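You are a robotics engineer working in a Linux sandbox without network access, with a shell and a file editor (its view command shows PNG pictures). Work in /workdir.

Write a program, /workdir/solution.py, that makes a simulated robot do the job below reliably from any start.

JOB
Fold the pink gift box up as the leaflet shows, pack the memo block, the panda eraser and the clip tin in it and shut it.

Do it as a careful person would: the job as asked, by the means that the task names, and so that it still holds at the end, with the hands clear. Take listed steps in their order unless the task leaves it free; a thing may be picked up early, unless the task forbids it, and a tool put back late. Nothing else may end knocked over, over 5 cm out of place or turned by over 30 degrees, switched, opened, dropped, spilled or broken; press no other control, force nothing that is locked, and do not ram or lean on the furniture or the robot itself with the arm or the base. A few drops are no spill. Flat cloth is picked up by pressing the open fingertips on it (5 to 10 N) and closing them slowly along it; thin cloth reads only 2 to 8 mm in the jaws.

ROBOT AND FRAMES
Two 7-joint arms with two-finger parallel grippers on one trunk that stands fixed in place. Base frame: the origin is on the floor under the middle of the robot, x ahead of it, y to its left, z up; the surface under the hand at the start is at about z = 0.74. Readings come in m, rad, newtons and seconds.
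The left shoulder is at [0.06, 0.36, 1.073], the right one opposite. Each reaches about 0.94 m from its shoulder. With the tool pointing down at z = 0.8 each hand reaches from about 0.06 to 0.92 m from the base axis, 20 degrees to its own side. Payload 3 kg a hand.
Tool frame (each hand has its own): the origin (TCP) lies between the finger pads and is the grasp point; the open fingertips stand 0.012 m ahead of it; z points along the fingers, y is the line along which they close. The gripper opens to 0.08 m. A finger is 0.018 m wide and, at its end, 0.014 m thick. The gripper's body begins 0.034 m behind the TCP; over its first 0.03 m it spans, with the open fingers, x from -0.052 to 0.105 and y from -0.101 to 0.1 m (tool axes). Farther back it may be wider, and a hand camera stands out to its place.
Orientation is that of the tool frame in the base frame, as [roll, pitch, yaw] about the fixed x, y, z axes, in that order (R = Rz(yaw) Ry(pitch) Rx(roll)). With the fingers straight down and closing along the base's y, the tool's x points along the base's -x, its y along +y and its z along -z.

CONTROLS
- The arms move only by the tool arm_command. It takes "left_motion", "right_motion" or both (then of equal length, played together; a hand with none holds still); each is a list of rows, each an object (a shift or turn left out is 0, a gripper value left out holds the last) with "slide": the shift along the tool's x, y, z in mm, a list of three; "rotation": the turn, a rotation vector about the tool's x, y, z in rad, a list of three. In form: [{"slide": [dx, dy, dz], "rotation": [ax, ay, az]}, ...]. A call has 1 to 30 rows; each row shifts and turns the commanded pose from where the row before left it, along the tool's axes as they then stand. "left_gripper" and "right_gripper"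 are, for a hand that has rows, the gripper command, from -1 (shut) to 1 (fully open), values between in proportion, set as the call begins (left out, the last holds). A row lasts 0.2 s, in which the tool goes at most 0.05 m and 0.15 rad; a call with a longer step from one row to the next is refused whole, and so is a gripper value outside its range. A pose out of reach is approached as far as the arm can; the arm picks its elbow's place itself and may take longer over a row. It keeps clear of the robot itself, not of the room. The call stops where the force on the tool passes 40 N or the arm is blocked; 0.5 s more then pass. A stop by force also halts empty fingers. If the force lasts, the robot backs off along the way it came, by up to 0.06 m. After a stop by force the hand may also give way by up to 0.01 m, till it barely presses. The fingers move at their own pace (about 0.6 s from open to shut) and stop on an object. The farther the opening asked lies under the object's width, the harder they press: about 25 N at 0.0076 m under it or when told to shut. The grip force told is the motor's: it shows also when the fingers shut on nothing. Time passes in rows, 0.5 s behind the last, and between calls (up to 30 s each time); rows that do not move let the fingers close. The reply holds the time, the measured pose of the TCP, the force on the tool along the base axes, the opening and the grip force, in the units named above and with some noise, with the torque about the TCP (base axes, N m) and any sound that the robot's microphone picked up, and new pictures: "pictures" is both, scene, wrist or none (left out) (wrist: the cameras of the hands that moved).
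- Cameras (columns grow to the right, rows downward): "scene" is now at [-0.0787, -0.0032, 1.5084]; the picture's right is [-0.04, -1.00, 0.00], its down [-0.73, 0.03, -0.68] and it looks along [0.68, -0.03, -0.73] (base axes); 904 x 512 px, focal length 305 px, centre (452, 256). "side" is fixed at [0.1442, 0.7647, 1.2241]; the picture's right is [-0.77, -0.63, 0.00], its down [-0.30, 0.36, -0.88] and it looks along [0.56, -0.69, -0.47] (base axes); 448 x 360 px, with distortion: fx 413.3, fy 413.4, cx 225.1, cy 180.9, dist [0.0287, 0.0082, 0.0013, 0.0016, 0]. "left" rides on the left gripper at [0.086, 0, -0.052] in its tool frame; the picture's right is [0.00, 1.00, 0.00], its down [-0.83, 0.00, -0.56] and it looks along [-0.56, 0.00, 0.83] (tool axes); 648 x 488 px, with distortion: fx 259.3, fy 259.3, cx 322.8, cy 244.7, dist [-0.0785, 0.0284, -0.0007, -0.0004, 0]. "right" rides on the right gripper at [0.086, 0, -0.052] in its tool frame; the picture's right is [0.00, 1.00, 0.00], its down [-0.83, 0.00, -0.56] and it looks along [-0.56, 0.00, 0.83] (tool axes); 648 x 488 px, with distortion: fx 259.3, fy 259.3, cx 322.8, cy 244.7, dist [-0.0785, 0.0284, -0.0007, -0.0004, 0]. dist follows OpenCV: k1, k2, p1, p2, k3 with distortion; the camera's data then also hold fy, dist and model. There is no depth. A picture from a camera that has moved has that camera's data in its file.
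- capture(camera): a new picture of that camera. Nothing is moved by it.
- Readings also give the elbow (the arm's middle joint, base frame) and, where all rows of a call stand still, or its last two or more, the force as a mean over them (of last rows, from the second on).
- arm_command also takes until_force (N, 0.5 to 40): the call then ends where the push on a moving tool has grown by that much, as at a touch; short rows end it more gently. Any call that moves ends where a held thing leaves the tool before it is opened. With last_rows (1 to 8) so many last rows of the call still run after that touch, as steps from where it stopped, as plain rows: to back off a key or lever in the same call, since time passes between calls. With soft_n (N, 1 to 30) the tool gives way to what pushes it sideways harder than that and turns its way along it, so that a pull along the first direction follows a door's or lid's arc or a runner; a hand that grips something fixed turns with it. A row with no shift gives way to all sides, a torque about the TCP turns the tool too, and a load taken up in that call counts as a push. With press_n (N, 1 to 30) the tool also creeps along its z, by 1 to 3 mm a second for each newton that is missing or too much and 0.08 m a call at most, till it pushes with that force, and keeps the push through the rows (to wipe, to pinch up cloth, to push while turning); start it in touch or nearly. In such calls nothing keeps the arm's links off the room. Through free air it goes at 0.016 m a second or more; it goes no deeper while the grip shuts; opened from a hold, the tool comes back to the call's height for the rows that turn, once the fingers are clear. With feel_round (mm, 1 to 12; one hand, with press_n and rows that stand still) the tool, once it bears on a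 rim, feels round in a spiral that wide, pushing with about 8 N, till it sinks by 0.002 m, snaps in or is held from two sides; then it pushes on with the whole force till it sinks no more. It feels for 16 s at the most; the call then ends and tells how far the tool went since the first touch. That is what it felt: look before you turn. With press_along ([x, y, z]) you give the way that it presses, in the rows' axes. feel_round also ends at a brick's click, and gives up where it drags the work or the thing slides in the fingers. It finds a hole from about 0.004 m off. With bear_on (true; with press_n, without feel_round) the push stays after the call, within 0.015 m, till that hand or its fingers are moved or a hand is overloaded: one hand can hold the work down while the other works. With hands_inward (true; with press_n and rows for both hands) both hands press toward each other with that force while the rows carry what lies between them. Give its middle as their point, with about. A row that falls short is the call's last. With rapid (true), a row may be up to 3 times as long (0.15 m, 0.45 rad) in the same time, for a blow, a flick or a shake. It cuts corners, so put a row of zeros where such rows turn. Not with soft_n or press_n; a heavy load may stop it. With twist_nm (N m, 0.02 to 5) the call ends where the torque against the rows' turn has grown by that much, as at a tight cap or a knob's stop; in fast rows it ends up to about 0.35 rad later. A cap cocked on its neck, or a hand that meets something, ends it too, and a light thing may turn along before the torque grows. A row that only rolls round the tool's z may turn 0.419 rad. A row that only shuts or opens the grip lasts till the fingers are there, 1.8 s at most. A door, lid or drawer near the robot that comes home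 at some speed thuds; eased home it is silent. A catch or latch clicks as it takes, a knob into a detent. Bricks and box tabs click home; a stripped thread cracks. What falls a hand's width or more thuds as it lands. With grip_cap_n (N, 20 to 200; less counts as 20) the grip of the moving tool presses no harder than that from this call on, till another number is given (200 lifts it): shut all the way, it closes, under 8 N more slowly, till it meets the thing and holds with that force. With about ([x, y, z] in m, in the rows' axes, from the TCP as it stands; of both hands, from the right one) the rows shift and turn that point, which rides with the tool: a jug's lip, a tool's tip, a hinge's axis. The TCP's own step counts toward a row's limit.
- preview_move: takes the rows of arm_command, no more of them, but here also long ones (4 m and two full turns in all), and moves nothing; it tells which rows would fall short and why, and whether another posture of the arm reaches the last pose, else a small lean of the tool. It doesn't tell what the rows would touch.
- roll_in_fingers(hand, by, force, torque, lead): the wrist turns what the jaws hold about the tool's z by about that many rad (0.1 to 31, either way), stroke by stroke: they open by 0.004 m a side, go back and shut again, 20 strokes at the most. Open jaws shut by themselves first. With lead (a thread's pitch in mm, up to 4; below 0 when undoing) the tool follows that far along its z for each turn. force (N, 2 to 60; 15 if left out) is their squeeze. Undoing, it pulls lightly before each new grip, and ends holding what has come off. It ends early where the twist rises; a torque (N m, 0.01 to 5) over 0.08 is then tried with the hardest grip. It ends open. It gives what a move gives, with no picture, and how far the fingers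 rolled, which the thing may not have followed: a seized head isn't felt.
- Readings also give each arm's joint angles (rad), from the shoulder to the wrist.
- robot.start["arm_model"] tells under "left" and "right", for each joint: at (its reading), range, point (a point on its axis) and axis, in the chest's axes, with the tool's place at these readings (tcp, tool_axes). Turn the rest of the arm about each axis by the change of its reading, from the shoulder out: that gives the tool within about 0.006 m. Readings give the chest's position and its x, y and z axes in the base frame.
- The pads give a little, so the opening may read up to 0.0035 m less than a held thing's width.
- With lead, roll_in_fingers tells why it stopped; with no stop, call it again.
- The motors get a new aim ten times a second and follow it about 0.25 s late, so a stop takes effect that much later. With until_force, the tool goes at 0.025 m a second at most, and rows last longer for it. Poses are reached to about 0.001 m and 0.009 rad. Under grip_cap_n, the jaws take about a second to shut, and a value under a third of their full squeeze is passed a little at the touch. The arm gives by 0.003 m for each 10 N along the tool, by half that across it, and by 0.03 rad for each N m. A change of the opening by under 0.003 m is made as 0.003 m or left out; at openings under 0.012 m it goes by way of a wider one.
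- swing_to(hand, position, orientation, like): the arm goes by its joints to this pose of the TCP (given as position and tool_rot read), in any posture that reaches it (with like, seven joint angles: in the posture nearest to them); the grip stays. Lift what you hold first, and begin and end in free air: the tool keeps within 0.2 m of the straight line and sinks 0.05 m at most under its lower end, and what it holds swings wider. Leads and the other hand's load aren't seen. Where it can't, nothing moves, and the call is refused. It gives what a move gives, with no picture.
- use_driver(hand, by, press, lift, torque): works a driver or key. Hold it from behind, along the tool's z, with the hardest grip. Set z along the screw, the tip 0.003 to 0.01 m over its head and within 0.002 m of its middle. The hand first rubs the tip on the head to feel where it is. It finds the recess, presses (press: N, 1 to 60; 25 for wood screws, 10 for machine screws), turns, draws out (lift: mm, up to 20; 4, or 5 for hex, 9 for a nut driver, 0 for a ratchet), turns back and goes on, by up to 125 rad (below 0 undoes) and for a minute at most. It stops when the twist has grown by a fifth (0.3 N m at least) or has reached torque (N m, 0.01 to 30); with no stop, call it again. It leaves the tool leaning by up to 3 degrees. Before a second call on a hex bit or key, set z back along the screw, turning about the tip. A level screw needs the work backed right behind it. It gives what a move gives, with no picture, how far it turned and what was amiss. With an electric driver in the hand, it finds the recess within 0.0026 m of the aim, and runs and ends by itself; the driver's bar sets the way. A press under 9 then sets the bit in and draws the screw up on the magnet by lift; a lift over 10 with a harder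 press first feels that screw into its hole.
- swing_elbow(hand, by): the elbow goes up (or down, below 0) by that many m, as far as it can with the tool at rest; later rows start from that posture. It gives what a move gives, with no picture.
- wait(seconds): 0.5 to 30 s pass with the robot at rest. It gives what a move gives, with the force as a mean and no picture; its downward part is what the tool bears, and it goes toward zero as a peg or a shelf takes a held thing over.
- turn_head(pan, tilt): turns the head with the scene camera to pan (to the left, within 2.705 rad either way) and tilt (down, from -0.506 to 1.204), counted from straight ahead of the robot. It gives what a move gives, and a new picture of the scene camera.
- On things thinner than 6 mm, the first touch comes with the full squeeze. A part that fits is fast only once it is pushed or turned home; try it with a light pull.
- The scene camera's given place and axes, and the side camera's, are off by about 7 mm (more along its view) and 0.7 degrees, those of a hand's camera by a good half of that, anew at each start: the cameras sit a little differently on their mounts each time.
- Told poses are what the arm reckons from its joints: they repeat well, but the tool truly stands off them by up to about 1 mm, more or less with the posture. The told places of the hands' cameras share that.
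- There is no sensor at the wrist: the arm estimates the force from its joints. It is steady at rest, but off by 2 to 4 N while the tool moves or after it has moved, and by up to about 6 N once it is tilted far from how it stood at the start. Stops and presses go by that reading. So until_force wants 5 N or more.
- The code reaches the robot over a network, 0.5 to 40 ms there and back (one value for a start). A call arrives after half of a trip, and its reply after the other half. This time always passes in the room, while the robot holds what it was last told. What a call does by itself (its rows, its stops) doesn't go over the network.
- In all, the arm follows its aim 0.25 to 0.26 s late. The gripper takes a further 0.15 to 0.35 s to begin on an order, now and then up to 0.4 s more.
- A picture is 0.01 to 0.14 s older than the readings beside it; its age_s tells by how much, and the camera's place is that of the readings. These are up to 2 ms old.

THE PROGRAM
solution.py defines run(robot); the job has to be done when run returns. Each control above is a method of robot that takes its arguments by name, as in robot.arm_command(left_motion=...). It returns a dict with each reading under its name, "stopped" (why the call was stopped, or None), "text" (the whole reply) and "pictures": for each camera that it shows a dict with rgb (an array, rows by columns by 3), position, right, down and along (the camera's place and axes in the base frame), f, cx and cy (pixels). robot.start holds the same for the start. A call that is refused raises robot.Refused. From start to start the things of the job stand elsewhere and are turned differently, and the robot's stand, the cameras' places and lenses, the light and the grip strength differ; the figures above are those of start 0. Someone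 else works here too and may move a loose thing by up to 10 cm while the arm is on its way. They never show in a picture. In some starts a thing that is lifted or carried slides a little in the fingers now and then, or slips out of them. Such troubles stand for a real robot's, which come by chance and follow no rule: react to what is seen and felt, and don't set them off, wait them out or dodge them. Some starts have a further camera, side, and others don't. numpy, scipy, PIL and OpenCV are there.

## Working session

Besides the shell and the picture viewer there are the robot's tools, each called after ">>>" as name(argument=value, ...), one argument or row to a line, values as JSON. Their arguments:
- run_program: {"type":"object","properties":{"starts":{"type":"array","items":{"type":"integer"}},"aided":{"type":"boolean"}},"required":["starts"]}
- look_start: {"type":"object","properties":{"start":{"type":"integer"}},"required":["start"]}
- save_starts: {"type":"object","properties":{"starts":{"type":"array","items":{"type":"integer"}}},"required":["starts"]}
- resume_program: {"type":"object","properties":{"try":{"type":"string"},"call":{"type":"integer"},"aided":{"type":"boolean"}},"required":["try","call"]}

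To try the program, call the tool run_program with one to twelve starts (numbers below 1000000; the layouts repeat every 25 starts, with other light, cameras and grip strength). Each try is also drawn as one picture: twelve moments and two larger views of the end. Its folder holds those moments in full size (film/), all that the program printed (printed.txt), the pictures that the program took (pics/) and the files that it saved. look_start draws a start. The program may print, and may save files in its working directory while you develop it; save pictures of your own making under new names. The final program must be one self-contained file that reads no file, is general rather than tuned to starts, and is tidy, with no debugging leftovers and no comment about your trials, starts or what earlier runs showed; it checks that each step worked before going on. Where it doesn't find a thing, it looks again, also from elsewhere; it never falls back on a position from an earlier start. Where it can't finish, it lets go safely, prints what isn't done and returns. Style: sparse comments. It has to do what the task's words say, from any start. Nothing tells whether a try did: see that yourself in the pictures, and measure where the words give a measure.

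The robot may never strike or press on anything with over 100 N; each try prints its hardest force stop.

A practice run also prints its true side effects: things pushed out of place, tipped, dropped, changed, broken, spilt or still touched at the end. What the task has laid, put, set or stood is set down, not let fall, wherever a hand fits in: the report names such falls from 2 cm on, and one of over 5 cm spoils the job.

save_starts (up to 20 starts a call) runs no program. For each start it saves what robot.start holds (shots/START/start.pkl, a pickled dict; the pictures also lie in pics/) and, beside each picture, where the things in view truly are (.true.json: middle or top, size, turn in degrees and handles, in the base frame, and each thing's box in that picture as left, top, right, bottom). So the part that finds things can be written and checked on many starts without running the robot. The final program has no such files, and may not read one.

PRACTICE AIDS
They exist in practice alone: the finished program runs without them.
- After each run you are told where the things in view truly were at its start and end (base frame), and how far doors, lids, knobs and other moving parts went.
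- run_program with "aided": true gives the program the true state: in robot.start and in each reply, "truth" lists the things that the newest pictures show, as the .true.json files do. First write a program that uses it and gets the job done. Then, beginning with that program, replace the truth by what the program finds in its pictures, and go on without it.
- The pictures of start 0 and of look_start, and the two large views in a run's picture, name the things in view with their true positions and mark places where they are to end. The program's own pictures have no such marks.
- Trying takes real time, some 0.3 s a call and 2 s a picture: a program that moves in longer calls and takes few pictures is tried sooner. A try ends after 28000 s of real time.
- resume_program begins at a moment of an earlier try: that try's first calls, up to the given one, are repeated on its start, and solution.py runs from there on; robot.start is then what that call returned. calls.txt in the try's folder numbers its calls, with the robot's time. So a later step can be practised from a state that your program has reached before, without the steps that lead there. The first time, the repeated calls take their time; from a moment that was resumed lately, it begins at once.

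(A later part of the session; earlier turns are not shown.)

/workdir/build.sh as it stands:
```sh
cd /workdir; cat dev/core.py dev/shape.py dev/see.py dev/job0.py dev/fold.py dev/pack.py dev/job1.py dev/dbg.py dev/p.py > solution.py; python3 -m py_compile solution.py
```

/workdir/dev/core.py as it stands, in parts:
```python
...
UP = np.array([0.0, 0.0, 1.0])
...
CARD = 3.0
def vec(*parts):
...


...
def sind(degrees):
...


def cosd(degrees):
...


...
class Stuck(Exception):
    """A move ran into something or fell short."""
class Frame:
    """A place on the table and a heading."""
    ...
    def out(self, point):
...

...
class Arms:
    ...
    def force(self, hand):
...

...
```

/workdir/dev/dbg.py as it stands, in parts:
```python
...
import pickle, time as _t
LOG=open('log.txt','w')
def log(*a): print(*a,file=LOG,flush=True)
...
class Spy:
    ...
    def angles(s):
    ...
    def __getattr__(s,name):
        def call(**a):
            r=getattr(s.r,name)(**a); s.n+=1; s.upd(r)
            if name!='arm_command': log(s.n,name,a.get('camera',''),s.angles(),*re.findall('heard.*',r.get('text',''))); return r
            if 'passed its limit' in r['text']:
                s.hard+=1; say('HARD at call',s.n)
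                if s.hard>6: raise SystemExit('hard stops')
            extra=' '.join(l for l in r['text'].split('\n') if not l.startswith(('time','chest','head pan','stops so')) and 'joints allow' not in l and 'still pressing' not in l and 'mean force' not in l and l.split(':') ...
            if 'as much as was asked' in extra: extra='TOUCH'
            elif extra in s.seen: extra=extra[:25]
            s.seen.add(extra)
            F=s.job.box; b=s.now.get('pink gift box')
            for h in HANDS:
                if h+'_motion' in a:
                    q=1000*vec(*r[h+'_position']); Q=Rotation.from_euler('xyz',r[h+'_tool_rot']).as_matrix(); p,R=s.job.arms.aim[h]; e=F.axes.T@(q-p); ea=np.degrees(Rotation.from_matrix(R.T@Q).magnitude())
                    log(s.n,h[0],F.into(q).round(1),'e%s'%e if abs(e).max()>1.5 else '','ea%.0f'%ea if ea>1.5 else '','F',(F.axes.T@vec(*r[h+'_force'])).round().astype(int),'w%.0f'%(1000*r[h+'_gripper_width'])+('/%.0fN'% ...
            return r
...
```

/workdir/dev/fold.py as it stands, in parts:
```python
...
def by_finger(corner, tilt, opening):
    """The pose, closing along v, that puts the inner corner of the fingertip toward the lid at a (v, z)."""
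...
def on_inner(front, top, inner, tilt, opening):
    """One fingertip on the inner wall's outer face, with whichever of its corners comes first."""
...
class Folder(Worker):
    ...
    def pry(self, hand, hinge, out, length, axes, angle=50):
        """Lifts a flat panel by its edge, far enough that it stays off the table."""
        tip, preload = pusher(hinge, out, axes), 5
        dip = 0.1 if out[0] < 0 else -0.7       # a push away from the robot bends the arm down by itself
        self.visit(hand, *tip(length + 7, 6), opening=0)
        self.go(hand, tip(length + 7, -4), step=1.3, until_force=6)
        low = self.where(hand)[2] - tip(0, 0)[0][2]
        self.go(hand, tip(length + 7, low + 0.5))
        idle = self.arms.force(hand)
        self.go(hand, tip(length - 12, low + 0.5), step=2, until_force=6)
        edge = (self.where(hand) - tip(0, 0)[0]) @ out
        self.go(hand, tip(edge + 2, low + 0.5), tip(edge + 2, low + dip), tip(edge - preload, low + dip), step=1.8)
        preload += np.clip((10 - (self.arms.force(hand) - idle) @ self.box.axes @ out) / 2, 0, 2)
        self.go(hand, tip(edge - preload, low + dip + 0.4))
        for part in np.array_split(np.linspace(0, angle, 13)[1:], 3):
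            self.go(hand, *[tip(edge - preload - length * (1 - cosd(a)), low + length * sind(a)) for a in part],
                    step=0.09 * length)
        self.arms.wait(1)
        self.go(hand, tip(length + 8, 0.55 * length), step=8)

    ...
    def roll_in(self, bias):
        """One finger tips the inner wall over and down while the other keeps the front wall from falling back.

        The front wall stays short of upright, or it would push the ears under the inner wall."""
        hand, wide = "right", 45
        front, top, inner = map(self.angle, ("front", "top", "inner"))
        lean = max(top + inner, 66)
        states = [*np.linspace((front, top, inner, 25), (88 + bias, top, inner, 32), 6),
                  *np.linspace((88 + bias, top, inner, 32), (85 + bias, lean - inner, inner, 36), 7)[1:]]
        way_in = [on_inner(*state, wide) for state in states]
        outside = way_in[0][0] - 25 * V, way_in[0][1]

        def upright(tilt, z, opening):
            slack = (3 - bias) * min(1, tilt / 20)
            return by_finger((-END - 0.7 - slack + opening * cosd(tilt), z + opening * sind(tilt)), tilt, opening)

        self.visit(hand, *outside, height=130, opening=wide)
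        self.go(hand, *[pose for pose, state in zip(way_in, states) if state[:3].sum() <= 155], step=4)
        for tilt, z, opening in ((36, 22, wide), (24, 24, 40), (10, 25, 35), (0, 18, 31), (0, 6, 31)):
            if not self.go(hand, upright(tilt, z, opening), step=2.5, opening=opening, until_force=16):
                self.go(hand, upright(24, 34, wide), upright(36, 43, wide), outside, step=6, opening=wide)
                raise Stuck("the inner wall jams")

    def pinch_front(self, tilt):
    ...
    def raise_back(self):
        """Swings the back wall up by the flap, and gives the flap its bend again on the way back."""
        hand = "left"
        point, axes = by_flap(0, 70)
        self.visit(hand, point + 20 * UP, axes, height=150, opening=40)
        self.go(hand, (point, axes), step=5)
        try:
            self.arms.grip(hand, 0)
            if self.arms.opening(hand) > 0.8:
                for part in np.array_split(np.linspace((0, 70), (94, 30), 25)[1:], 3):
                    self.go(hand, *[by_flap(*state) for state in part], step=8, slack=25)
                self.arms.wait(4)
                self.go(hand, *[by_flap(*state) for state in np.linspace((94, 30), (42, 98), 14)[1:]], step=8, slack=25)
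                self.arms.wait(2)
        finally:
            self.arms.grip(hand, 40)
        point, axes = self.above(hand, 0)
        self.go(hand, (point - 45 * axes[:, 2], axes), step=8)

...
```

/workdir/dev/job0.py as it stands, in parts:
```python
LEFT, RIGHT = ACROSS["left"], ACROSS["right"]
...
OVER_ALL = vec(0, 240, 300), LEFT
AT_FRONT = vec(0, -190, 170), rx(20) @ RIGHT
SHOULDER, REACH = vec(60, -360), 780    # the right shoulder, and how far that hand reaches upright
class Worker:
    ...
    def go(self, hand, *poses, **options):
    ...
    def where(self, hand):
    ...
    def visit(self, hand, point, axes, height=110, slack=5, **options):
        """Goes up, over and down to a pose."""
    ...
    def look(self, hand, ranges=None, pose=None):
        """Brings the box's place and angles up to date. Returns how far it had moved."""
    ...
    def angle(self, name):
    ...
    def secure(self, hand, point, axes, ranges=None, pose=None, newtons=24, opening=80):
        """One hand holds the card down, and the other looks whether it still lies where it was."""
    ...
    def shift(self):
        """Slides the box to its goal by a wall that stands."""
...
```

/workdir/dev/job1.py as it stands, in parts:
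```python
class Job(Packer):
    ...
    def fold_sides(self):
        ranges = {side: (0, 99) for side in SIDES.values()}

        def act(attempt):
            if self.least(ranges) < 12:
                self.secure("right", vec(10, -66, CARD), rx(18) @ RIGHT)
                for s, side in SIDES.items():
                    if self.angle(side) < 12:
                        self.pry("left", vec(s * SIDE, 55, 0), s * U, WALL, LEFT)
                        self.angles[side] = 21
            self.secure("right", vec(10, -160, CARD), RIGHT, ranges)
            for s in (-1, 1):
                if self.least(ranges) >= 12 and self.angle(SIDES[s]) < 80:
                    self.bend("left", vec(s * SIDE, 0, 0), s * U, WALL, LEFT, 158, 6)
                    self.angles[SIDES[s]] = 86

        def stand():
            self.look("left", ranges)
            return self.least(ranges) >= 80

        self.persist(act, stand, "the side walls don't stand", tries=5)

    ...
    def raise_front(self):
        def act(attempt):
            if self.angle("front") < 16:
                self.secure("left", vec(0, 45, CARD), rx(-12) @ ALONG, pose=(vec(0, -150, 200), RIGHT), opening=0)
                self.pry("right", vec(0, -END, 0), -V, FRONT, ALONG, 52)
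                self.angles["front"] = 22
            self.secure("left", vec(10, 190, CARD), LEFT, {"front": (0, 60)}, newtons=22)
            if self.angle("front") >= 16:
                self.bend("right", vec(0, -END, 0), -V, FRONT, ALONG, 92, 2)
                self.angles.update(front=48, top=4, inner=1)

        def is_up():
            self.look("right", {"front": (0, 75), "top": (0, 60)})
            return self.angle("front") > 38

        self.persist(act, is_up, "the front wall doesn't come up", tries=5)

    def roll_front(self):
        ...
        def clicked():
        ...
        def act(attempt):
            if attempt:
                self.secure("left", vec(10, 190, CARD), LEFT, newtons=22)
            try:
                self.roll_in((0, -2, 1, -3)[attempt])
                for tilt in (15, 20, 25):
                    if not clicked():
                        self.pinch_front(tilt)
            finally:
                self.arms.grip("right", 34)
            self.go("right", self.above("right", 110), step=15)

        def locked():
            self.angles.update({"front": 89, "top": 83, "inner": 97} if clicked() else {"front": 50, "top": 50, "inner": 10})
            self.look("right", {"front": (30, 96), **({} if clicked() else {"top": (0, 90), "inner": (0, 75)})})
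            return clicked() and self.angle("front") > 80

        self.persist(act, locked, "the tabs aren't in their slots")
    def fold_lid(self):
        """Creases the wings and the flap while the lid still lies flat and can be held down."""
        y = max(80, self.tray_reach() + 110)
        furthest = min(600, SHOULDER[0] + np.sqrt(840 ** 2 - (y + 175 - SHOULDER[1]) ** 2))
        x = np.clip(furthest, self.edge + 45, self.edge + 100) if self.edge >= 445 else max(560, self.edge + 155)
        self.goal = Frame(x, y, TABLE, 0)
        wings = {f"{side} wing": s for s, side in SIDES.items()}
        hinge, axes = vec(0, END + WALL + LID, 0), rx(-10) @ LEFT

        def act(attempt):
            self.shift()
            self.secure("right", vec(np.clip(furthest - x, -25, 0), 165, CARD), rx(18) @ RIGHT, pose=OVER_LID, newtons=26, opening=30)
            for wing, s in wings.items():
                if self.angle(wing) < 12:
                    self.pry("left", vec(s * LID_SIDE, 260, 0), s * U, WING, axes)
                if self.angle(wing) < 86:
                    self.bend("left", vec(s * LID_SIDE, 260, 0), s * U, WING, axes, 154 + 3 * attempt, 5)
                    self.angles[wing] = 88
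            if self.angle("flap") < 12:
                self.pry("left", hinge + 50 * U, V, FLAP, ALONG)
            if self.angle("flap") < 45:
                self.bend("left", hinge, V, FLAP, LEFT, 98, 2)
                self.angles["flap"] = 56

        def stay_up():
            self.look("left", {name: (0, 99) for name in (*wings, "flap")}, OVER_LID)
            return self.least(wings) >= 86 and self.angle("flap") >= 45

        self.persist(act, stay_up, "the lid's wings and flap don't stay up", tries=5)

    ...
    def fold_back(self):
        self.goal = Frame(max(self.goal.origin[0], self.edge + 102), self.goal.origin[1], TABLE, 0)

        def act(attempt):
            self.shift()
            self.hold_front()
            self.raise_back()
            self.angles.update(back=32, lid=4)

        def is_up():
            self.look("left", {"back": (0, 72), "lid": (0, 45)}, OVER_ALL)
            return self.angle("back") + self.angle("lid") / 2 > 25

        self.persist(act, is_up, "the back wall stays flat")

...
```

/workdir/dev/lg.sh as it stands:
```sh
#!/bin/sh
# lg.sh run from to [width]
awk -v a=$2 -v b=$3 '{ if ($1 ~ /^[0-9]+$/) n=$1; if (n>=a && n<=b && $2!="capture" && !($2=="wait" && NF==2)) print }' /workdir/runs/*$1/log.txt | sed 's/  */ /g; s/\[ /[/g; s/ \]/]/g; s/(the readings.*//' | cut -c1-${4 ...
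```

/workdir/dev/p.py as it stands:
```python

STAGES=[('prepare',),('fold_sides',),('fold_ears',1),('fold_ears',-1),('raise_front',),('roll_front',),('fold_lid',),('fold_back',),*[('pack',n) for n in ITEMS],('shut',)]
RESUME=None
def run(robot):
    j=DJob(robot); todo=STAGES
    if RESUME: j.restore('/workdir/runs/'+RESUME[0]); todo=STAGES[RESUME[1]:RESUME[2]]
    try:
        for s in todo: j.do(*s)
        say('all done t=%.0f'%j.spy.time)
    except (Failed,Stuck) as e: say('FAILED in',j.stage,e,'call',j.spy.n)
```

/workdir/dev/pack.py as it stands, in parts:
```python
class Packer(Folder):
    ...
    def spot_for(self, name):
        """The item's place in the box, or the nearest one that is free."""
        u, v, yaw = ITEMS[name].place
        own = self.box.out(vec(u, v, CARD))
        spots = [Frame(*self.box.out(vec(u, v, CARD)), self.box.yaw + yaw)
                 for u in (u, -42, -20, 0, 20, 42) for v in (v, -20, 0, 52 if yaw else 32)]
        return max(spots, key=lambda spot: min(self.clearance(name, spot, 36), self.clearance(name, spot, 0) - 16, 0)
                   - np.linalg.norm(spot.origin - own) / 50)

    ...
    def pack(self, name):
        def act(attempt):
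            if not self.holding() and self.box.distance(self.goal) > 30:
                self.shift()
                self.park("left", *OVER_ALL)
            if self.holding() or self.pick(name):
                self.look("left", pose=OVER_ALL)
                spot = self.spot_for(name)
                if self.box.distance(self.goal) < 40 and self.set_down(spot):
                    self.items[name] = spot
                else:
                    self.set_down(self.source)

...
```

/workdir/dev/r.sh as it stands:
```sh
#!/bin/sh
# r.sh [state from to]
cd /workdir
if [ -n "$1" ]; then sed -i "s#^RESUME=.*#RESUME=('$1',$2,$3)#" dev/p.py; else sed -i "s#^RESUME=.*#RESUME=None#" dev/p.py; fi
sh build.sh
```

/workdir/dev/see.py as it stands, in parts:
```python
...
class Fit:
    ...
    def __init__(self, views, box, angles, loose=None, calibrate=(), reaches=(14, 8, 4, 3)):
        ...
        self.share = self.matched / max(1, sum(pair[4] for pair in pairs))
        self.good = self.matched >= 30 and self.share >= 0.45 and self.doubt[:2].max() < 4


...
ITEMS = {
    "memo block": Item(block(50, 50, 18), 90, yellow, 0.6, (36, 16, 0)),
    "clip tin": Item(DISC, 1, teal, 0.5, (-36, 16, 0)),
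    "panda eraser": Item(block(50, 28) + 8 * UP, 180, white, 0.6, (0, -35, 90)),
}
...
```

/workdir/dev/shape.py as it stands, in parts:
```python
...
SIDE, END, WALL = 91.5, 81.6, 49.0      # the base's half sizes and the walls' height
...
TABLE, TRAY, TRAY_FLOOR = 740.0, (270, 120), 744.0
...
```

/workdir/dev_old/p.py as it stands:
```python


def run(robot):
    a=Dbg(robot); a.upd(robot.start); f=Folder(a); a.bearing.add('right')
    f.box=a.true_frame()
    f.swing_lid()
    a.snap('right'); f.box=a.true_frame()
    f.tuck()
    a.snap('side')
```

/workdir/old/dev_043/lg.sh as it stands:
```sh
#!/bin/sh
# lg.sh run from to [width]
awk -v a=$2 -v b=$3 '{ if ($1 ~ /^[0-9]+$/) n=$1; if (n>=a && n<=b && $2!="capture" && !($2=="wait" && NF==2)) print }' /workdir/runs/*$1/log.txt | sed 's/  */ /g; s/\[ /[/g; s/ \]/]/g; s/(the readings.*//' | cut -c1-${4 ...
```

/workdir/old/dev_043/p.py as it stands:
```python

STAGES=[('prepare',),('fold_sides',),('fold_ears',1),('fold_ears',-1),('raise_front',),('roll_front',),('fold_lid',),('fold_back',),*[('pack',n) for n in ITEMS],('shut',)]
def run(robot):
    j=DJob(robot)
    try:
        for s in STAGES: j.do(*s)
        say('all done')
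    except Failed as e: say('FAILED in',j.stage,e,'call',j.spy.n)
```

```bash
cd /workdir; sh dev/lg.sh 046_start2 228 335 210 | grep -v "^2[34][0-9]" ; cat dev/kin.py
```

```text
228 r [-0.1 164.7 17.4] e[-0.1 -0.3 8.7] F [-2 -1 3] w30 |o2 [1 -1 1] 0 TOUCH
229 r [1. 166.1 16.9] F [-7 -8 26] w30 |o2 [2 0 2] 0 
FIT v25 left good 104 0.70 at [556.5 82.8] -0.4 doubt [0.7 0.2 0.2] err [-1.2 1.4] -0.3 
250 l [-146.6 255.3 19.7] e[-1.1 1.8 0.7] F [1 -1 3] w0/20N |o28 [4 0 2] 1 
251 l [-146.5 254.7 9.9] F [1 0 2] w0/19N |o28 [4 0 2] 1 
252 l [-146.1 254.7 11.1] F [0 0 2] w0/20N |o27 [4 0 2] 1 
253 l [-142.3 255.2 10.8] e[-15.8 1.7 0.4] F [1 0 2] w0/19N |o27 [4 0 2] 0 TOUCH
254 l [-139.5 253.7 10.] e[-2.2 0.3 0.] F [-6 3 3] w0/20N |o24 [4 0 2] 0 
255 l [-138.5 253.9 9.9] e[-3.1 0.5 -0.5] F [-7 3 2] w0/20N |o26 [5 0 2] 0 
256 l [-136.6 254. 18.9] e[-2.8 0.6 -1.9] F [-5 5 -1] w0/19N |o26 [5 0 2] 0 llw=13 
257 l [-132.4 253.8 29.2] e[-3.3 0.3 -1.6] F [-6 4 -3] w0/19N |o25 [5 0 2] 0 llw=28 
258 l [-125.3 254.1 38.5] e[-3.5 0.7 -0.5] F [-7 3 4] w0/19N |o25 [5 0 2] 0 llw=45 
260 l [-146.1 253. 34.3] F [1 0 2] w0/20N |o26 [5 0 2] 0 llw=20 
261 l [-144.5 253.3 15.8] F [1 2 1] w0/20N |o26 [5 0 2] 0 
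262 l [-105.4 253. 43.5] F [-3 -1 2] w0/20N |o26 [5 0 2] 0 llw=79 
HARD at call 263
263 l [-80.9 253.2 40.5] e[-8.8 -0.2 11.9] F [1 1 4] w0/20N |o4 [4 -3 2] -1 llw=119 the left forearm leant on something, up to 27 N stopped in row 8 (right hand): the force on the tool passed its limit at 40 N 
RETREAT Stuck('stopped in row 8 (right hand): the force on the tool passed its limit at 40 N (the call 263
264 l [-80.2 253.4 149.3] F [3 -1 0] w0/19N |o5 [0 -5 2] -5 llw=62 
265 r [4.8 164.9 41.4] e[4.6 0.2 24.5] F [-2 -1 1] w30 |o2 [0 -5 2] -5 
266 r [4.9 164.5 149.3] F [-1 -1 1] w30 |o2 [0 -5 2] -5 
267 l [-80.1 253.4 149.1] F [2 1 0] w0/19N |o3 [0 -5 2] -5 
268 r [4.8 164.6 150.1] F [-2 -1 1] w30 |o2 [0 -5 2] -5 
269 l [0.4 278.9 200.1] F [2 0 1] w80 |o1 [0 -5 2] -5 
FIT v26 left good 116 0.83 at [555.2 79.9] -4.9 doubt [0.5 0.4 0.1] err [-1. 1.6] -0.1 far wing=87(87.9) near wing=62(62.4) flap=2(0.1)
272 l [0.2 279.4 200.1] F [0 1 3] w80 |o1 [1 -2 2] -0 
273 r [0.1 164.2 72.2] F [-2 0 1] w30 |o3 [1 -2 2] -0 
274 r [-0.8 165.3 22.2] F [-2 0 1] w30 |o2 [1 -2 2] -0 
275 r [-0.3 165.4 17.5] e[-0.3 0.4 8.8] F [-1 -1 2] w30 |o3 [1 -2 2] -0 TOUCH
276 r [0.3 166.6 16.9] F [-7 -8 26] w30 |o3 [2 -1 2] -0 
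277 l [0.3 279.9 200.] F [1 1 2] w80 |o27 [2 -1 2] -0 
FIT v27 left good 99 0.69 at [556.3 80.5] -4.9 doubt [0.9 0.2 0.2] err [-0.9 1.1] -0.1 
280 l [-143.3 253.1 15.1] F [2 2 1] w0/20N |o27 [1 -1 2] -0 
281 l [-102.9 252.8 42.4] F [-2 1 -1] w0/19N |o26 [1 0 2] -0 llw=88 
282 l [-71.2 253.1 27.6] F [-3 1 4] w0/19N |o26 [2 0 2] -0 llw=156 
284 l [-121. 253.1 41.8] e[1.5 -0.4 -0.2] F [3 0 2] w0/20N |o26 [2 0 2] -0 llw=92 
285 l [51.7 343.6 17.6] e[1.7 -0.9 -0.1] F [0 1 1] w0/19N |o27 [2 0 2] -0 
286 l [51.6 343.1 12.1] e[1.6 -1.4 4.4] F [1 3 2] w0/19N |o26 [2 0 2] -0 TOUCH
287 l [49.8 345. 12.6] F [4 1 2] w0/19N |o26 [2 0 2] -0 
288 l [50. 337.2 12.7] e[-0. 11.7 0.1] F [3 2 -1] w0/19N |o26 [2 0 2] -0 TOUCH
289 l [49.5 336.6 12.1] e[-0.5 4.5 0.7] F [3 11 2] w0/20N |o26 [2 0 2] -0 
290 l [49.5 336.6 12.1] e[-0.5 4.5 0.3] F [3 11 2] w0/19N |o26 [2 0 2] -0 
291 l [49.7 334.2 21.9] e[-0.3 3.8 -1.8] F [1 8 -1] w0/19N |o26 [2 0 2] -0 lf=15 
292 l [49.4 329.6 33.7] e[-0.6 4.1 -0.6] F [4 8 1] w0/20N |o26 [2 0 2] -0 lf=32 
293 l [49.7 320.9 44.] e[-0.3 3.2 1.] F [1 7 3] w0/19N |o26 [2 0 2] -0 lf=52 
295 l [50.2 345.7 33.2] F [2 -1 3] w0/20N |o26 [2 0 2] -0 lf=25 
296 l [-0.2 339. 15.2] F [0 1 2] w0/19N |o27 [2 0 2] -0 
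297 l [-0. 313.8 36.2] F [1 4 0] w0/20N |o26 [2 0 2] -0 lf=60 
298 l [-0.4 287.7 44.8] F [2 4 2] w0/19N |o26 [2 0 2] -0 lf=101 
299 wait rbe=91
300 l [0.2 314.4 43.1] F [1 0 0] w0/20N |o26 [2 0 2] -0 lf=59 
301 l [-0.5 279.3 200.4] F [1 0 3] w80 |o26 [2 0 2] -0 lf=55 
FIT v28 left good 108 0.78 at [556.2 79.4] -5.6 doubt [0.8 0.5 0.2] err [-1.8 -0.6] -0.5 far wing=88(87.9) near wing=91(91.5) flap=53(55.3)
DONE fold_lid edge 456.0 goal [556. 80.] tray -37.10387933381561
STAGE fold_back () call 303 t=587
304 l [-0.1 279.4 200.3] F [1 3 0] w80 |o26 [2 1 2] 1 
305 r [-3.6 165.7 25.3] e[-0.9 -1.2 8.4] F [-2 -1 2] w30 |o3 [2 0 2] 1 
306 r [1.1 -78. 74.1] F [0 0 2] w36 |o3 [2 0 2] 1 
307 r [0.4 -78. 38.6] F [0 0 2] w36 |o3 [2 0 2] 1 
308 r [0.3 -78.2 38.4] F [0 0 2] w10/25N |o3 [2 0 2] 1 iw=98 lbe=91 
309 r [0. -78. 38.4] F [0 -1 -1] w9/25N |o3 [2 0 2] 0 
310 r [0.2 -78.4 38.5] F [0 0 1] w36 |o3 [3 0 2] 0 iw=97 wt=82 
311 r [1.1 -120.9 199.3] F [0 0 1] w80 |o3 [3 0 2] 0 
FIT v29 right good 97 0.92 at [559.8 82.1] -0.3 doubt [0.4 0.2 0.2] err [-0.9 2.] -0.4 
314 l [0.5 239.6 300.2] F [1 1 1] w80 |o1 [1 -2 2] 0 
315 r [1.3 -86.2 71.5] F [-2 0 2] w60 |o2 [1 -2 2] 0 
316 r [1.1 -86.3 71.6] F [-2 0 2] w60 |o2 [1 -2 2] 0 
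317 r [1. -86.3 64.1] e[1. -0.3 5.4] F [-3 -1 1] w60 |o1 [1 -2 2] 0 TOUCH
318 r [1.2 -86.1 63.9] F [-4 -2 17] w60 |o1 [1 -2 1] 0 
319 l [0.2 239.8 300.1] F [1 1 1] w80 |o18 [1 -2 1] 0 
FIT v30 left good 190 0.78 at [559.2 79.6] -0.4 doubt [0.5 0.6 0.1] err [-1.6 -0.6] -0.4 
322 l [1.2 296.3 49.7] e[1.2 3.2 1.9] F [-2 7 6] w40 |o18 [2 0 1] 0 lf=49 
323 l [1.1 295.7 49.9] e[1.1 2.6 2.1] F [-1 10 10] w40 |o19 [2 0 1] 0 
324 l [1.7 300.9 29.4] e[1.7 7.8 1.6] F [3 20 8] w43/8N |o22 [3 -6 1] 0 lf=15 fw=91 rfe=91 lfe=91 l=-1 
325 l [3.3 306.3 37.3] e[3.3 13.2 9.5] F [-1 31 24] w2/25N |o29 [5 -12 1] 0 lf=38 
326 l [-0.6 253. 132.8] e[-0.6 -2.1 -1.7] F [4 1 0] w0/18N |o19 [3 -3 1] 0 lf=46 l=-0 
327 l [-0.8 163.8 205.7] e[-0.8 -2.8 -2.2] F [3 -1 0] w0/18N |o21 [3 -3 1] 0 
328 l [-1.6 63.7 225.7] e[-1.6 11.9 -0.5] ea2 F [2 1 2] w0/18N |o20 [3 -3 1] 0 left hand out of reach, approached as far as the arm can: row 15 (row 15: the arm would meet the other arm; short by 0.007 m and 0.
330 l [0.6 210.6 154.8] F [2 -3 1] w0/18N |o20 [3 -3 1] 0 
332 l [0.3 210.7 154.9] F [2 -2 1] w40 |o20 [3 -3 1] 0 
333 l [0.9 176. 183.3] F [3 0 1] w40 |o20 [3 -3 1] 0 
334 l [0.4 240.1 300.5] F [4 0 3] w80 |o19 [3 -2 1] 0 
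import numpy as np,pickle
from scipy.spatial.transform import Rotation as Rot
from scipy.optimize import least_squares
st=pickle.load(open('/workdir/shots/0/start.pkl','rb')); M=st['arm_model']; CH=np.array(st['chest position'])
DOWN=np.array([[-1.,0,0],[0,1,0],[0,0,-1]])
def rz(a): return Rot.from_rotvec([0,0,np.radians(a)]).as_matrix()
def ry(a): return Rot.from_rotvec([0,np.radians(a),0]).as_matrix()
def rx(a): return Rot.from_rotvec([np.radians(a),0,0]).as_matrix()
def fk(h,q):
    m=M[h]; R=np.eye(3); t=np.zeros(3); pts=[]; ax=[]
    for i in range(7):
        p=np.array(m['point'][i]); a=np.array(m['axis'][i]); a=a/np.linalg.norm(a)
        pts.append(R@p+t+CH); ax.append(R@a)
        Ri=Rot.from_rotvec(a*(q[i]-m['at'][i])).as_matrix()
        t=t+R@(p-Ri@p); R=R@Ri
    return R@np.array(m['tcp'])+t+CH, R@np.array(m['tool_axes']).T, np.array(pts), np.array(ax)
def ik(h,p,R,q0=None,w=0.02):
    m=M[h]; q=np.array(m['at'] if q0 is None else q0); lo,hi=np.array(m['range']).T; lo=lo.copy(); lo[3]=0.47
    ref=np.array([0,0,0,2,0,1,-0.8]); W=np.array([.3,.3,1,.1,.5,.1,.1])
    p0,R0,_,_=fk(h,q); rv=Rot.from_matrix(R@R0.T).as_rotvec()
    for s in list(np.linspace(0.1,1,10))+[1]*25:
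        pt=p0+(p-p0)*s; Rt=Rot.from_rotvec(rv*s).as_matrix()@R0
        for k in range(2):
            x,Q,P,A=fk(h,q); J=np.vstack([np.cross(A,x-P).T,A.T*.3]); e=np.r_[pt-x,Rot.from_matrix(Rt@Q.T).as_rotvec()*.3]
            free=np.ones(7)
            for it in range(2):
                Jf=J*free; Ji=Jf.T@np.linalg.inv(Jf@Jf.T+1e-4*np.eye(6))
                dq=Ji@e+(np.diag(free)-Ji@Jf)@(W*(ref-q))*.3
                free=free*((q+dq>lo)&(q+dq<hi))
            q=np.clip(q+np.clip(dq,-.3,.3),lo,hi)
    x,Q,P,A=fk(h,q)
    return q,np.linalg.norm(x-p)*1000,np.degrees(Rot.from_matrix(R@Q.T).magnitude()),P
if __name__=='__main__':
  np.set_printoptions(precision=2,suppress=True,linewidth=150)
  def t(name,h,p,R):
    for c in ((585,200),(555,240),(500,180)):
        q,e,a,P=ik(h,np.array([c[0]+p[0],c[1]+p[1],740+p[2]])/1000,R); print(name,c,q,'err %.0f %.1f'%(e,a),'slack %.0f'%(719-np.linalg.norm(P[4]-P[0])*1000))
  t('hold38','right',(20,-160,17),rx(38)@rz(-90)@DOWN)
  t('hold20','right',(20,-160,17),rx(20)@rz(-90)@DOWN)
  t('hold0','right',(20,-160,17),rz(90)@DOWN)
  t('ear25','right',(140,-120,40),rx(25)@rz(-90)@DOWN)
  t('ear15o','right',(140,-120,40),rx(15)@rz(90)@DOWN)
  t('ear15o','right',(100,-120,40),rx(15)@rz(90)@DOWN)
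  t('ear15o','right',(82,-40,40),rx(15)@rz(90)@DOWN)
  t('roll','right',(0,-70,30),DOWN)
  t('far','left',(158,0,12),ry(15)@rz(-90)@DOWN)
  t('near','left',(-158,0,12),ry(-15)@rz(-90)@DOWN)
  t('lhold','left',(20,200,15),rz(-90)@DOWN)
```

```bash
cd /workdir; mkdir -p old/dev_046; cp dev/*.py old/dev_046/; python3 - <<'E'
import re
def sub(f,a,b,n=1):
    s=open(f).read(); assert s.count(a)>=1,(f,a); open(f,'w').write(s.replace(a,b,n))
sub('dev/pack.py','''        u, v, yaw = ITEMS[name].place
        own = self.box.out(vec(u, v, CARD))
        spots = [Frame(*self.box.out(vec(u, v, CARD)), self.box.yaw + yaw)
                 for u in (u, -42, -20, 0, 20, 42) for v in (v, -20, 0, 52 if yaw else 32)]
''','''        own_u, own_v, yaw = ITEMS[name].place
        own = self.box.out(vec(own_u, own_v, CARD))
        spots = [Frame(*self.box.out(vec(u, v, CARD)), self.box.yaw + yaw)
                 for u in (own_u, -42, -20, 0, 20, 42) for v in (own_v, -20, 0, 52 if yaw else 32)]
''')
sub('dev/fold.py','''        dip = 0.1 if out[0] < 0 else -0.7       # a push away from the robot bends the arm down by itself
        self.visit(hand, *tip(length + 7, 6), opening=0)
        self.go(hand, tip(length + 7, -4), step=1.3, until_force=6)
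        low = self.where(hand)[2] - tip(0, 0)[0][2]
        self.go(hand, tip(length + 7, low + 0.5))
        idle = self.arms.force(hand)
        self.go(hand, tip(length - 12, low + 0.5), step=2, until_force=6)
''','''        dip = 0.4 if out[0] < 0 else -0.7       # a push away from the robot bends the arm down by itself
        self.visit(hand, *tip(length + 7, 16), opening=0)
        self.go(hand, tip(length + 7, 6), step=3)
        self.go(hand, tip(length + 7, -4), step=0.7, until_force=6)
        ground = self.where(hand)[2] - tip(0, 0)[0][2]
        for low in ground - 0.8 * np.arange(3):
            self.go(hand, tip(length + 7, ground + 1), step=8)
            self.go(hand, tip(length + 7, low + 0.5), step=0.7)
            idle = self.arms.force(hand)
            if not self.go(hand, tip(length - 8, low + 0.5), step=1.5, until_force=6):
                break
        else:
            raise Stuck("the fingertip finds no edge")
''')
sub('dev/fold.py','''        lean = max(top + inner, 66)
        states = [*np.linspace((front, top, inner, 25), (88 + bias, top, inner, 32), 6),
                  *np.linspace((88 + bias, top, inner, 32), (85 + bias, lean - inner, inner, 36), 7)[1:]]
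        way_in = [on_inner(*state, wide) for state in states]
        outside = way_in[0][0] - 25 * V, way_in[0][1]

        def upright(tilt, z, opening):
            slack = (3 - bias) * min(1, tilt / 20)
            return by_finger((-END - 0.7 - slack + opening * cosd(tilt), z + opening * sind(tilt)), tilt, opening)

        self.visit(hand, *outside, height=130, opening=wide)
        self.go(hand, *[pose for pose, state in zip(way_in, states) if state[:3].sum() <= 155], step=4)
        for tilt, z, opening in ((36, 22, wide), (24, 24, 40), (10, 25, 35), (0, 18, 31), (0, 6, 31)):
            if not self.go(hand, upright(tilt, z, opening), step=2.5, opening=opening, until_force=16):
                self.go(hand, upright(24, 34, wide), upright(36, 43, wide), outside, step=6, opening=wide)
                raise Stuck("the inner wall jams")
''','''
        def behind(tilt, z, opening, fallen=0):
            """The outer fingertip so high behind the front wall."""
            slack = (3 - bias) * min(1, tilt / 20) + z * sind(fallen)
            corner = -END - 0.7 - slack + opening * cosd(tilt), z * cosd(fallen) + opening * sind(tilt)
            return by_finger(corner, tilt, opening)

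        if top + inner < 66:
            states = [*np.linspace((front, top, inner, 25), (88 + bias, top, inner, 32), 6),
                      *np.linspace((88 + bias, top, inner, 32), (85 + bias, 66 - inner, inner, 36), 7)[1:]]
            way_in = [on_inner(*state, wide) for state in states]
            self.visit(hand, way_in[0][0] - 25 * V, way_in[0][1], height=130, opening=wide)
            self.go(hand, *way_in, step=4)
        else:       # the walls are curled enough to lie between the fingers
            way_in = [behind(36, 40, 64, fallen) for fallen in np.linspace(105 - front, 0, 8)]
            self.visit(hand, way_in[0][0] - 25 * V, way_in[0][1], height=130, opening=64)
            self.go(hand, *way_in, step=4)
            for opening in (58, 52, wide):
                self.go(hand, behind(36, 38, opening), step=2, opening=opening)
        for tilt, z, opening in ((36, 22, wide), (24, 24, 40), (10, 25, 35)):
            if not self.go(hand, behind(tilt, z, opening), step=2.5, opening=opening, until_force=17):
                self.go(hand, behind(24, 34, wide), behind(36, 43, wide), behind(36, 60, wide, 60), step=6, opening=wide)
                raise Stuck("the inner wall jams")
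        for z in (18, 12, 6):
            self.go(hand, behind(0, z, 31), step=2.5, opening=31, until_force=22)
''')
sub('dev/fold.py','''        self.visit(hand, point + 20 * UP, axes, height=150, opening=40)
        self.go(hand, (point, axes), step=5)
''','''        self.visit(hand, point + vec(0, 13, 25), axes, height=150, opening=40)
        self.go(hand, (point + 13 * V, axes), (point, axes), step=5)
''')
sub('dev/see.py','self.doubt[:2].max() < 4','self.doubt[:2].max() < 1.8')
sub('dev/job1.py','''            self.angles.update({"front": 89, "top": 83, "inner": 97} if clicked() else {"front": 50, "top": 50, "inner": 10})
            self.look("right", {"front": (30, 96), **({} if clicked() else {"top": (0, 90), "inner": (0, 75)})})
            return clicked() and self.angle("front") > 80
''','''            if clicked():
                self.angles.update(front=89, top=83, inner=97)
                self.look("right", {"front": (30, 96)})
            else:
                self.angles.update(front=51, top=56, inner=25)
                self.look("right", {"front": (30, 96), "top": (0, 90), "inner": (0, 75)}, HIGH_UP)
            return clicked() and self.angle("front") > 80
''')
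sub('dev/job1.py','''self.secure("left", vec(10, 190, CARD), LEFT, newtons=22)''','''self.secure("left", vec(10, 190, CARD), LEFT, pose=HIGH_UP, newtons=22)''')
sub('dev/job0.py','''AT_FRONT =''','''HIGH_UP = vec(0, -100, 300), RIGHT
AT_FRONT =''')
sub('dev/job1.py','''"the side walls don't stand", tries=5)''','''"the side walls don't stand", tries=8)''')
sub('dev/job1.py','''"the front wall doesn't come up", tries=5)''','''"the front wall doesn't come up", tries=7)''')
sub('dev/job1.py','''"the lid's wings and flap don't stay up", tries=5)''','''"the lid's wings and flap don't stay up", tries=8)''')
sub('dev/job1.py','''        self.goal = Frame(max(self.goal.origin[0], self.edge + 102), self.goal.origin[1], TABLE, 0)

        def act(attempt):
            self.shift()
''','''        def act(attempt):
            if self.angle("flap") < 40 and self.angle("back") < 8:
                self.fold_lid()
            self.goal = Frame(max(self.goal.origin[0], self.edge + 102), self.goal.origin[1], TABLE, 0)
            self.shift()
''')
sub('dev/job1.py','''{"back": (0, 72), "lid": (0, 45)}, OVER_ALL)''','''{"back": (0, 72), "lid": (0, 45), "flap": (0, 75)}, OVER_ALL)''')
sub('dev/dbg.py',"""            if name!='arm_command': log""","""            if 'left_joint angles' in r: print(s.n,*r['left_joint angles'],*r['right_joint angles'],file=JNT,flush=True)
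            if name!='arm_command': log""")
sub('dev/dbg.py',"LOG=open('log.txt','w')","LOG=open('log.txt','w'); JNT=open('joints.txt','w')")
E
ls runs/046_start2 | grep -v "^v0"; ls runs/046_start4 | grep state; ls runs/046_start20 | grep state; sed -n 225,235p runs/046_start2/calls.txt | cut -c1-120; grep -n STAGE runs/046_start2/log.txt
```

```text
calls.txt
film
film.png
log.txt
pics
printed.txt
solution.py
state044.pkl
state097.pkl
state128.pkl
state150.pkl
state187.pkl
state213.pkl
state303.pkl
state068.pkl
state163.pkl
state194.pkl
state218.pkl
state256.pkl
state281.pkl
state395.pkl
state418.pkl
state028.pkl
state097.pkl
state128.pkl
state150.pkl
state187.pkl
225 444.1 s arm_command
226 447.8 s arm_command
227 450.4 s arm_command
228 452.0 s arm_command
229 454.1 s arm_command
230 455.2 s arm_command
231 456.3 s wait
232 456.3 s capture
233 459.7 s arm_command
234 460.5 s arm_command
235 462.3 s arm_command
1:STAGE prepare () call 0 t=0
51:STAGE fold_sides () call 44 t=66
109:STAGE fold_ears (1,) call 97 t=171
145:STAGE fold_ears (-1,) call 128 t=238
171:STAGE raise_front () call 150 t=291
213:STAGE roll_front () call 187 t=370
242:STAGE fold_lid () call 213 t=419
341:STAGE fold_back () call 303 t=587
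```

```bash
cd /workdir; sh dev/r.sh 046_start4/state418.pkl 8 12
```

```text
(no output)
```

>>> resume_program(
  try="046_start4",
  call=418,
  aided=true,
)

```text
start 4: the program ran to its end; ended at 972 s after 106 calls; force stops 2, the hardest at 40 N; side effects: none; picture: runs/047_start4/film.png
truly, at the start (base frame, m): pink gift box middle [0.549, 0.138, 0.741], turned -31.0 degrees; memo block middle [0.637, -0.169, 0.753], turned 57.0 degrees; pink gift box inside top [0.55, 0.14, 0.743], turned -31.0 degrees; panda eraser middle [0.572, -0.122, 0.752], turned 48.0 degrees; clip tin middle [0.708, -0.22, 0.753], turned 54.0 degrees; pink gift box left side middle [0.45, 0.198, 0.741], turned to 0.0 degrees (shut 90.0, open 0.0); pink gift box left front ear middle [0.394, 0.106, 0.741], turned to -0.0 degrees (shut 90.0, open 0.0); pink gift box front wall middle [0.494, 0.047, 0.741], turned to -0.0 degrees (shut 90.0, open 0.0); pink gift box left back ear middle [0.505, 0.289, 0.741], turned to 0.0 degrees (shut 90.0, open 0.0); blue present tray middle [0.643, -0.173, 0.746], turned -36.0 degrees; pink gift box back wall middle [0.604, 0.229, 0.741], turned to -0.0 degrees (shut 90.0, open 0.0); pink gift box wall top middle [0.48, 0.023, 0.741], turned to -0.0 degrees (shut 90.0, open 0.0); pink gift box inner wall middle [0.466, 0.0, 0.741], turned to 0.0 degrees (shut 90.0, open 0.0); pink gift box right side middle [0.649, 0.078, 0.741], turned to 0.0 degrees (shut 90.0, open 0.0); pink gift box right front ear middle [0.593, -0.014, 0.741], turned to -0.0 degrees (shut 90.0, open 0.0); pink gift box right back ear middle [0.703, 0.169, 0.741], turned to 0.0 degrees (shut 90.0, open 0.0)
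truly, at the end (base frame, m): pink gift box middle [0.567, 0.092, 0.741], turned 0.0 degrees; memo block middle [0.602, 0.107, 0.752], turned 90.0 degrees; pink gift box inside top [0.567, 0.094, 0.743], turned 0.0 degrees; panda eraser middle [0.566, 0.055, 0.751], turned -180.0 degrees; clip tin middle [0.531, 0.109, 0.752], turned 45.0 degrees; pink gift box wall top middle [0.567, 0.014, 0.791], turned to 80.6 degrees (shut 90.0, open 0.0); pink gift box front wall middle [0.567, 0.011, 0.766], turned to 89.5 degrees (shut 90.0, open 0.0); pink gift box inner wall middle [0.567, 0.018, 0.767], turned to 98.4 degrees (shut 90.0, open 0.0); pink gift box left front ear middle [0.505, 0.014, 0.767], turned to 89.6 degrees (shut 90.0, open 0.0); pink gift box right front ear middle [0.63, 0.014, 0.767], turned to 89.6 degrees (shut 90.0, open 0.0); blue present tray middle [0.643, -0.173, 0.746], turned -36.0 degrees; pink gift box lid flap middle [0.567, 0.155, 0.941], turned to 42.4 degrees (shut 90.0, open 0.0); pink gift box lid middle [0.566, 0.188, 0.855], turned to 51.3 degrees (shut 90.0, open 0.0); pink gift box left side middle [0.475, 0.092, 0.766], turned to 89.0 degrees (shut 90.0, open 0.0); pink gift box right side middle [0.659, 0.093, 0.766], turned to 89.0 degrees (shut 90.0, open 0.0); pink gift box right lid wing middle [0.652, 0.17, 0.854], turned to 93.6 degrees (shut 90.0, open 0.0)
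truly, parts that move: pink gift box left side turns from 90 (shut) to 0 (open) degrees: 0 at the start, 0 to 148.3 on the way, 89 at the end; pink gift box left front ear turns from 90 (shut) to 0 (open) degrees: -0 at the start, -27.8 to 157.3 on the way, 89.6 at the end; pink gift box front wall turns from 90 (shut) to 0 (open) degrees: -0 at the start, -0.5 to 90.6 on the way, 89.5 at the end; pink gift box left back ear turns from 90 (shut) to 0 (open) degrees: 0 at the start, -28 to 156 on the way, 90.1 at the end; pink gift box back wall turns from 90 (shut) to 0 (open) degrees: -0 at the start, -8.6 to 90.5 on the way, 77 at the end; pink gift box wall top turns from 90 (shut) to 0 (open) degrees: -0 at the start, -0.5 to 98.2 on the way, 80.6 at the end; pink gift box inner wall turns from 90 (shut) to 0 (open) degrees: 0 at the start, 0 to 109.8 on the way, 98.4 at the end; pink gift box right side turns from 90 (shut) to 0 (open) degrees: 0 at the start, 0 to 148.5 on the way, 89 at the end
all done t=972
```

```bash
cd /workdir; sh dev/lg.sh 047_start4 419 530 200 | grep -vE "^4[2-6][0-9] "
```

```text
419 r [0.7 -87.6 79.7] e[-1. 0.1 17.6] F [1 2 0] w60 |o4 [2 0 1] -0 wt=80 iw=99 fw=90 lfe=90 rfe=90 ls=89 rs=89 lf=55 lbe=90 rbe=89 bw=36 
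ITEM v1 clip tin [708.5 -219.5] true [708. -220.] z753 tilt 0 dyaw 32
ITEM v1 panda eraser [570.5 -121.5] true [572. -122.] z752 tilt 0 dyaw 0
ITEM v1 memo block [637. -168.5] true [637. -169.] z753 tilt 0 dyaw 0
ITEM v2 memo block [636.5 -168.] true [637. -169.] z753 tilt 0 dyaw 0
FIT v3 left good 203 0.78 at [566.3 86.1] 0.2 doubt [0.4 0.7 0.1] err [-1.4 -0.2] -0.1 
ITEM v4 clip tin [708. -222.] true [708. -220.] z753 tilt 0 dyaw 32
ITEM v4 panda eraser [570.5 -120.5] true [572. -122.] z752 tilt 0 dyaw -1
ITEM v4 memo block [602.2 102.3] true [602. 101.] z752 tilt 0 dyaw 1
DONE pack edge 406.0 goal [561. 80.] tray -50.107971278019306
STAGE pack ('clip tin',) call 440 t=827
ITEM v5 memo block None true [602. 101.] z752 tilt 0 None
ITEM v5 panda eraser [571.5 -121.5] true [572. -122.] z752 tilt 0 dyaw 0
ITEM v5 clip tin [708.5 -219.] true [708. -220.] z753 tilt 0 dyaw 32
ITEM v6 clip tin [708.5 -218.5] true [708. -220.] z753 tilt 0 dyaw 34
FIT v7 left good 210 0.81 at [566.2 86.4] 0.2 doubt [0.4 0.7 0.1] err [-1.5 0.1] -0.1 
ITEM v8 memo block [603.2 101.8] true [602. 101.] z752 tilt 0 dyaw 1
ITEM v8 panda eraser [570.5 -121.] true [572. -122.] z752 tilt 0 dyaw -1
ITEM v8 clip tin [531.7 103.8] true [531. 103.] z752 tilt 0 dyaw -42
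DONE pack edge 406.0 goal [561. 80.] tray -50.107971278019306
STAGE pack ('panda eraser',) call 461 t=861
ITEM v9 memo block [603.2 102.8] true [602. 101.] z752 tilt 0 dyaw 0
ITEM v9 clip tin [532.2 103.3] true [531. 103.] z752 tilt 0 dyaw 42
ITEM v9 panda eraser [569. -121.] true [572. -122.] z752 tilt 0 dyaw -1
ITEM v10 panda eraser [570. -119.5] true [572. -122.] z752 tilt 0 dyaw 0
470 r [2.4 -206.7 22.7] F [0 1 0] w47/30N |o3 [2 0 1] -0 
471 r [2.2 -207.2 85.2] F [1 1 -1] w47/30N |o3 [2 0 1] -0 
472 l [0.6 240.4 299.4] F [-1 3 2] w80 |o2 [2 0 1] -0 
FIT v11 left good 210 0.81 at [566.3 86.3] 0.2 doubt [0.4 0.7 0.1] err [-1.4 -0.] -0.1 
475 r [0. -35.8 85.2] F [1 1 -1] w47/30N |o4 [2 0 1] -0 
476 r [0. -35.8 42.2] F [1 1 0] w47/29N |o4 [2 0 1] -0 
477 r [0. -36.1 25.3] e[0. -1.1 8.6] F [0 0 1] w47/29N |o4 [2 0 1] -0 TOUCH
478 r [0. -36.1 25.3] F [0 1 1] w62 |o4 [2 0 1] -0 
479 r [-0.3 -36.3 84.4] F [0 1 -1] w62 |o4 [2 0 1] -0 
480 r [-30.2 -35. 232.2] F [1 0 0] w80 |o3 [2 0 1] -0 
ITEM v12 memo block [603.2 101.8] true [602. 101.] z752 tilt 0 dyaw 0
ITEM v12 clip tin [531.7 103.8] true [531. 103.] z752 tilt 0 dyaw -44
ITEM v12 panda eraser [564.9 52.3] true [567. 52.] z751 tilt 0 dyaw 0
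DONE pack edge 406.0 goal [561. 80.] tray -50.107971278019306
STAGE shut () call 482 t=896
483 l [0.6 240.5 299.4] F [0 2 2] w80 |o1 [2 0 1] -0 
484 r [-1.3 -85.3 72.5] F [0 1 0] w60 |o3 [2 0 1] -0 
485 r [-1.3 -85.5 72.4] F [0 1 0] w60 |o3 [2 0 1] -0 
486 r [-0.5 -86.1 63.4] e[-0.5 -0.1 4.7] F [0 1 0] w60 |o3 [2 0 1] -0 TOUCH
487 r [-0.3 -85. 63.3] F [-1 -1 19] w60 |o3 [2 1 1] -0 
488 l [0.2 240.4 299.7] F [2 1 2] w80 |o19 [2 1 1] -0 
FIT v13 left good 205 0.78 at [566.3 86.8] 0.2 doubt [0.4 0.7 0.1] err [-1.3 0.2] -0.1 
491 l [0.9 336.7 112.5] F [1 1 -1] w0/24N |o17 [2 0 1] -0 
492 l [0.6 258.9 75.7] F [-1 0 -2] w0/23N |o19 [2 0 1] -0 
493 l [0.5 97.5 182.1] F [-1 2 -4] w0/23N |o18 [2 0 1] -0 l=6 
494 l [0.7 15.9 156.3] F [-2 2 -3] w0/23N |o18 [2 0 2] -0 l=37 lfe=90 rfe=90 
495 r [-0.8 -85.9 80.6] e[-0.4 -0.4 17.3] F [0 0 0] w60 |o2 [2 -2 1] -0 lfe=90 rfe=90 
496 r [-0.7 -169.9 109.6] F [2 1 -1] w40 |o3 [2 -4 1] -0 l=36 bw=90 
497 l [0.8 -29.5 99.6] F [-2 3 1] w0/23N |o2 [2 -9 1] -0 l=72 
498 r [0.2 -190.1 169.8] F [1 1 0] w80 |o2 [2 11 1] -0 
FIT v14 right good 103 0.82 at [568.6 80.2] -0.2 doubt [0.4 0.3 0.3] err [0.8 2.1] -0.3 lid=66(71.6)
501 r [-0.4 -53.3 136.2] F [1 1 0] w40 |o2 [-1 -2 1] 0 
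502 r [-0.4 -54.3 109.1] F [1 1 2] w40 |o2 [-1 -2 1] 0 l=72 
503 l [-1.6 -22.8 148.7] F [-1 1 -2] w0/24N |o2 [-1 -2 1] 0 
504 l [0.2 60.3 83.] F [0 2 -1] w80 |o2 [-1 -11 1] 0 rbe=90 
505 l [0.7 54.9 66.5] e[0.7 -0.2 -1.7] F [1 1 -2] w80 |o2 [-1 -11 1] 0 
506 r [0.1 -99. 109.4] F [0 1 0] w40 |o2 [-1 -11 1] 0 l=67 
507 r [0.2 -95.2 84.3] F [1 1 1] w40 |o3 [-1 -8 1] 0 lf=62 bw=86 l=79 rbe=89 lbe=89 
508 r [1. -81. 78.] e[1. -4.5 1.] F [1 -10 4] w40 |o11 [1 5 1] 0 lf=75 l=80 
509 r [0.9 -80.9 77.8] e[0.9 -3.9 2.8] F [1 -9 8] w40 |o11 [0 6 1] 0 
510 l [1.5 59. 64.9] e[1.5 5.4 -2.] F [-3 11 -1] w80 |o12 [0 6 1] 0 
511 r [0.8 -80.9 77.6] e[0.8 -3.4 4.6] F [-2 -10 14] w40 |o10 [0 6 1] 0 lf=74 
512 l [1.7 58. 65.8] e[1.7 5.9 0.2] F [0 16 1] w80 |o17 [0 6 2] 0 
513 r [1. -81. 77.5] e[1. -3. 6.5] F [-2 -9 18] w40 |o15 [0 6 1] 0 
514 l [2.1 57.5 67.3] e[2.1 6.7 3.1] F [1 16 6] w80 |o20 [0 5 1] 0 
515 r [-0.3 -168.7 109.7] F [1 2 -1] w40 |o4 [-1 2 1] 0 bw=90 rbe=90 lbe=90 lf=55 
516 l [2.3 47.3 63.2] e[2.3 1.6 7.1] ea2 F [1 4 7] w80 |o2 [0 1 1] 0 l=86 lf=33 TOUCH
518 l [-1.9 50.6 156.6] e[-1.9 -0. -1.4] F [-1 1 1] w80 |o2 [-2 3 1] 0 l=58 lf=42 bw=77 rbe=89 
519 l [-1.7 237.7 301.1] e[-1.7 -2.3 1.1] F [0 2 4] w80 |o2 [-2 3 1] 0 l=51 
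520 l [-0.6 239.6 300.2] F [0 1 0] w80 |o2 [-2 3 1] 0 
522 r [-0.3 -189.6 170.] F [0 1 -1] w80 |o5 [-2 3 1] 0 
FIT v15 right good 121 0.71 at [566.8 94.7] -0.1 doubt [0.3 0.3 0.2] err [-0.4 2.3] -0.3 lid=87(51.3)
DONE shut edge 406.0 goal [561. 89.9] tray -50.107971278019306
all done t=972
```

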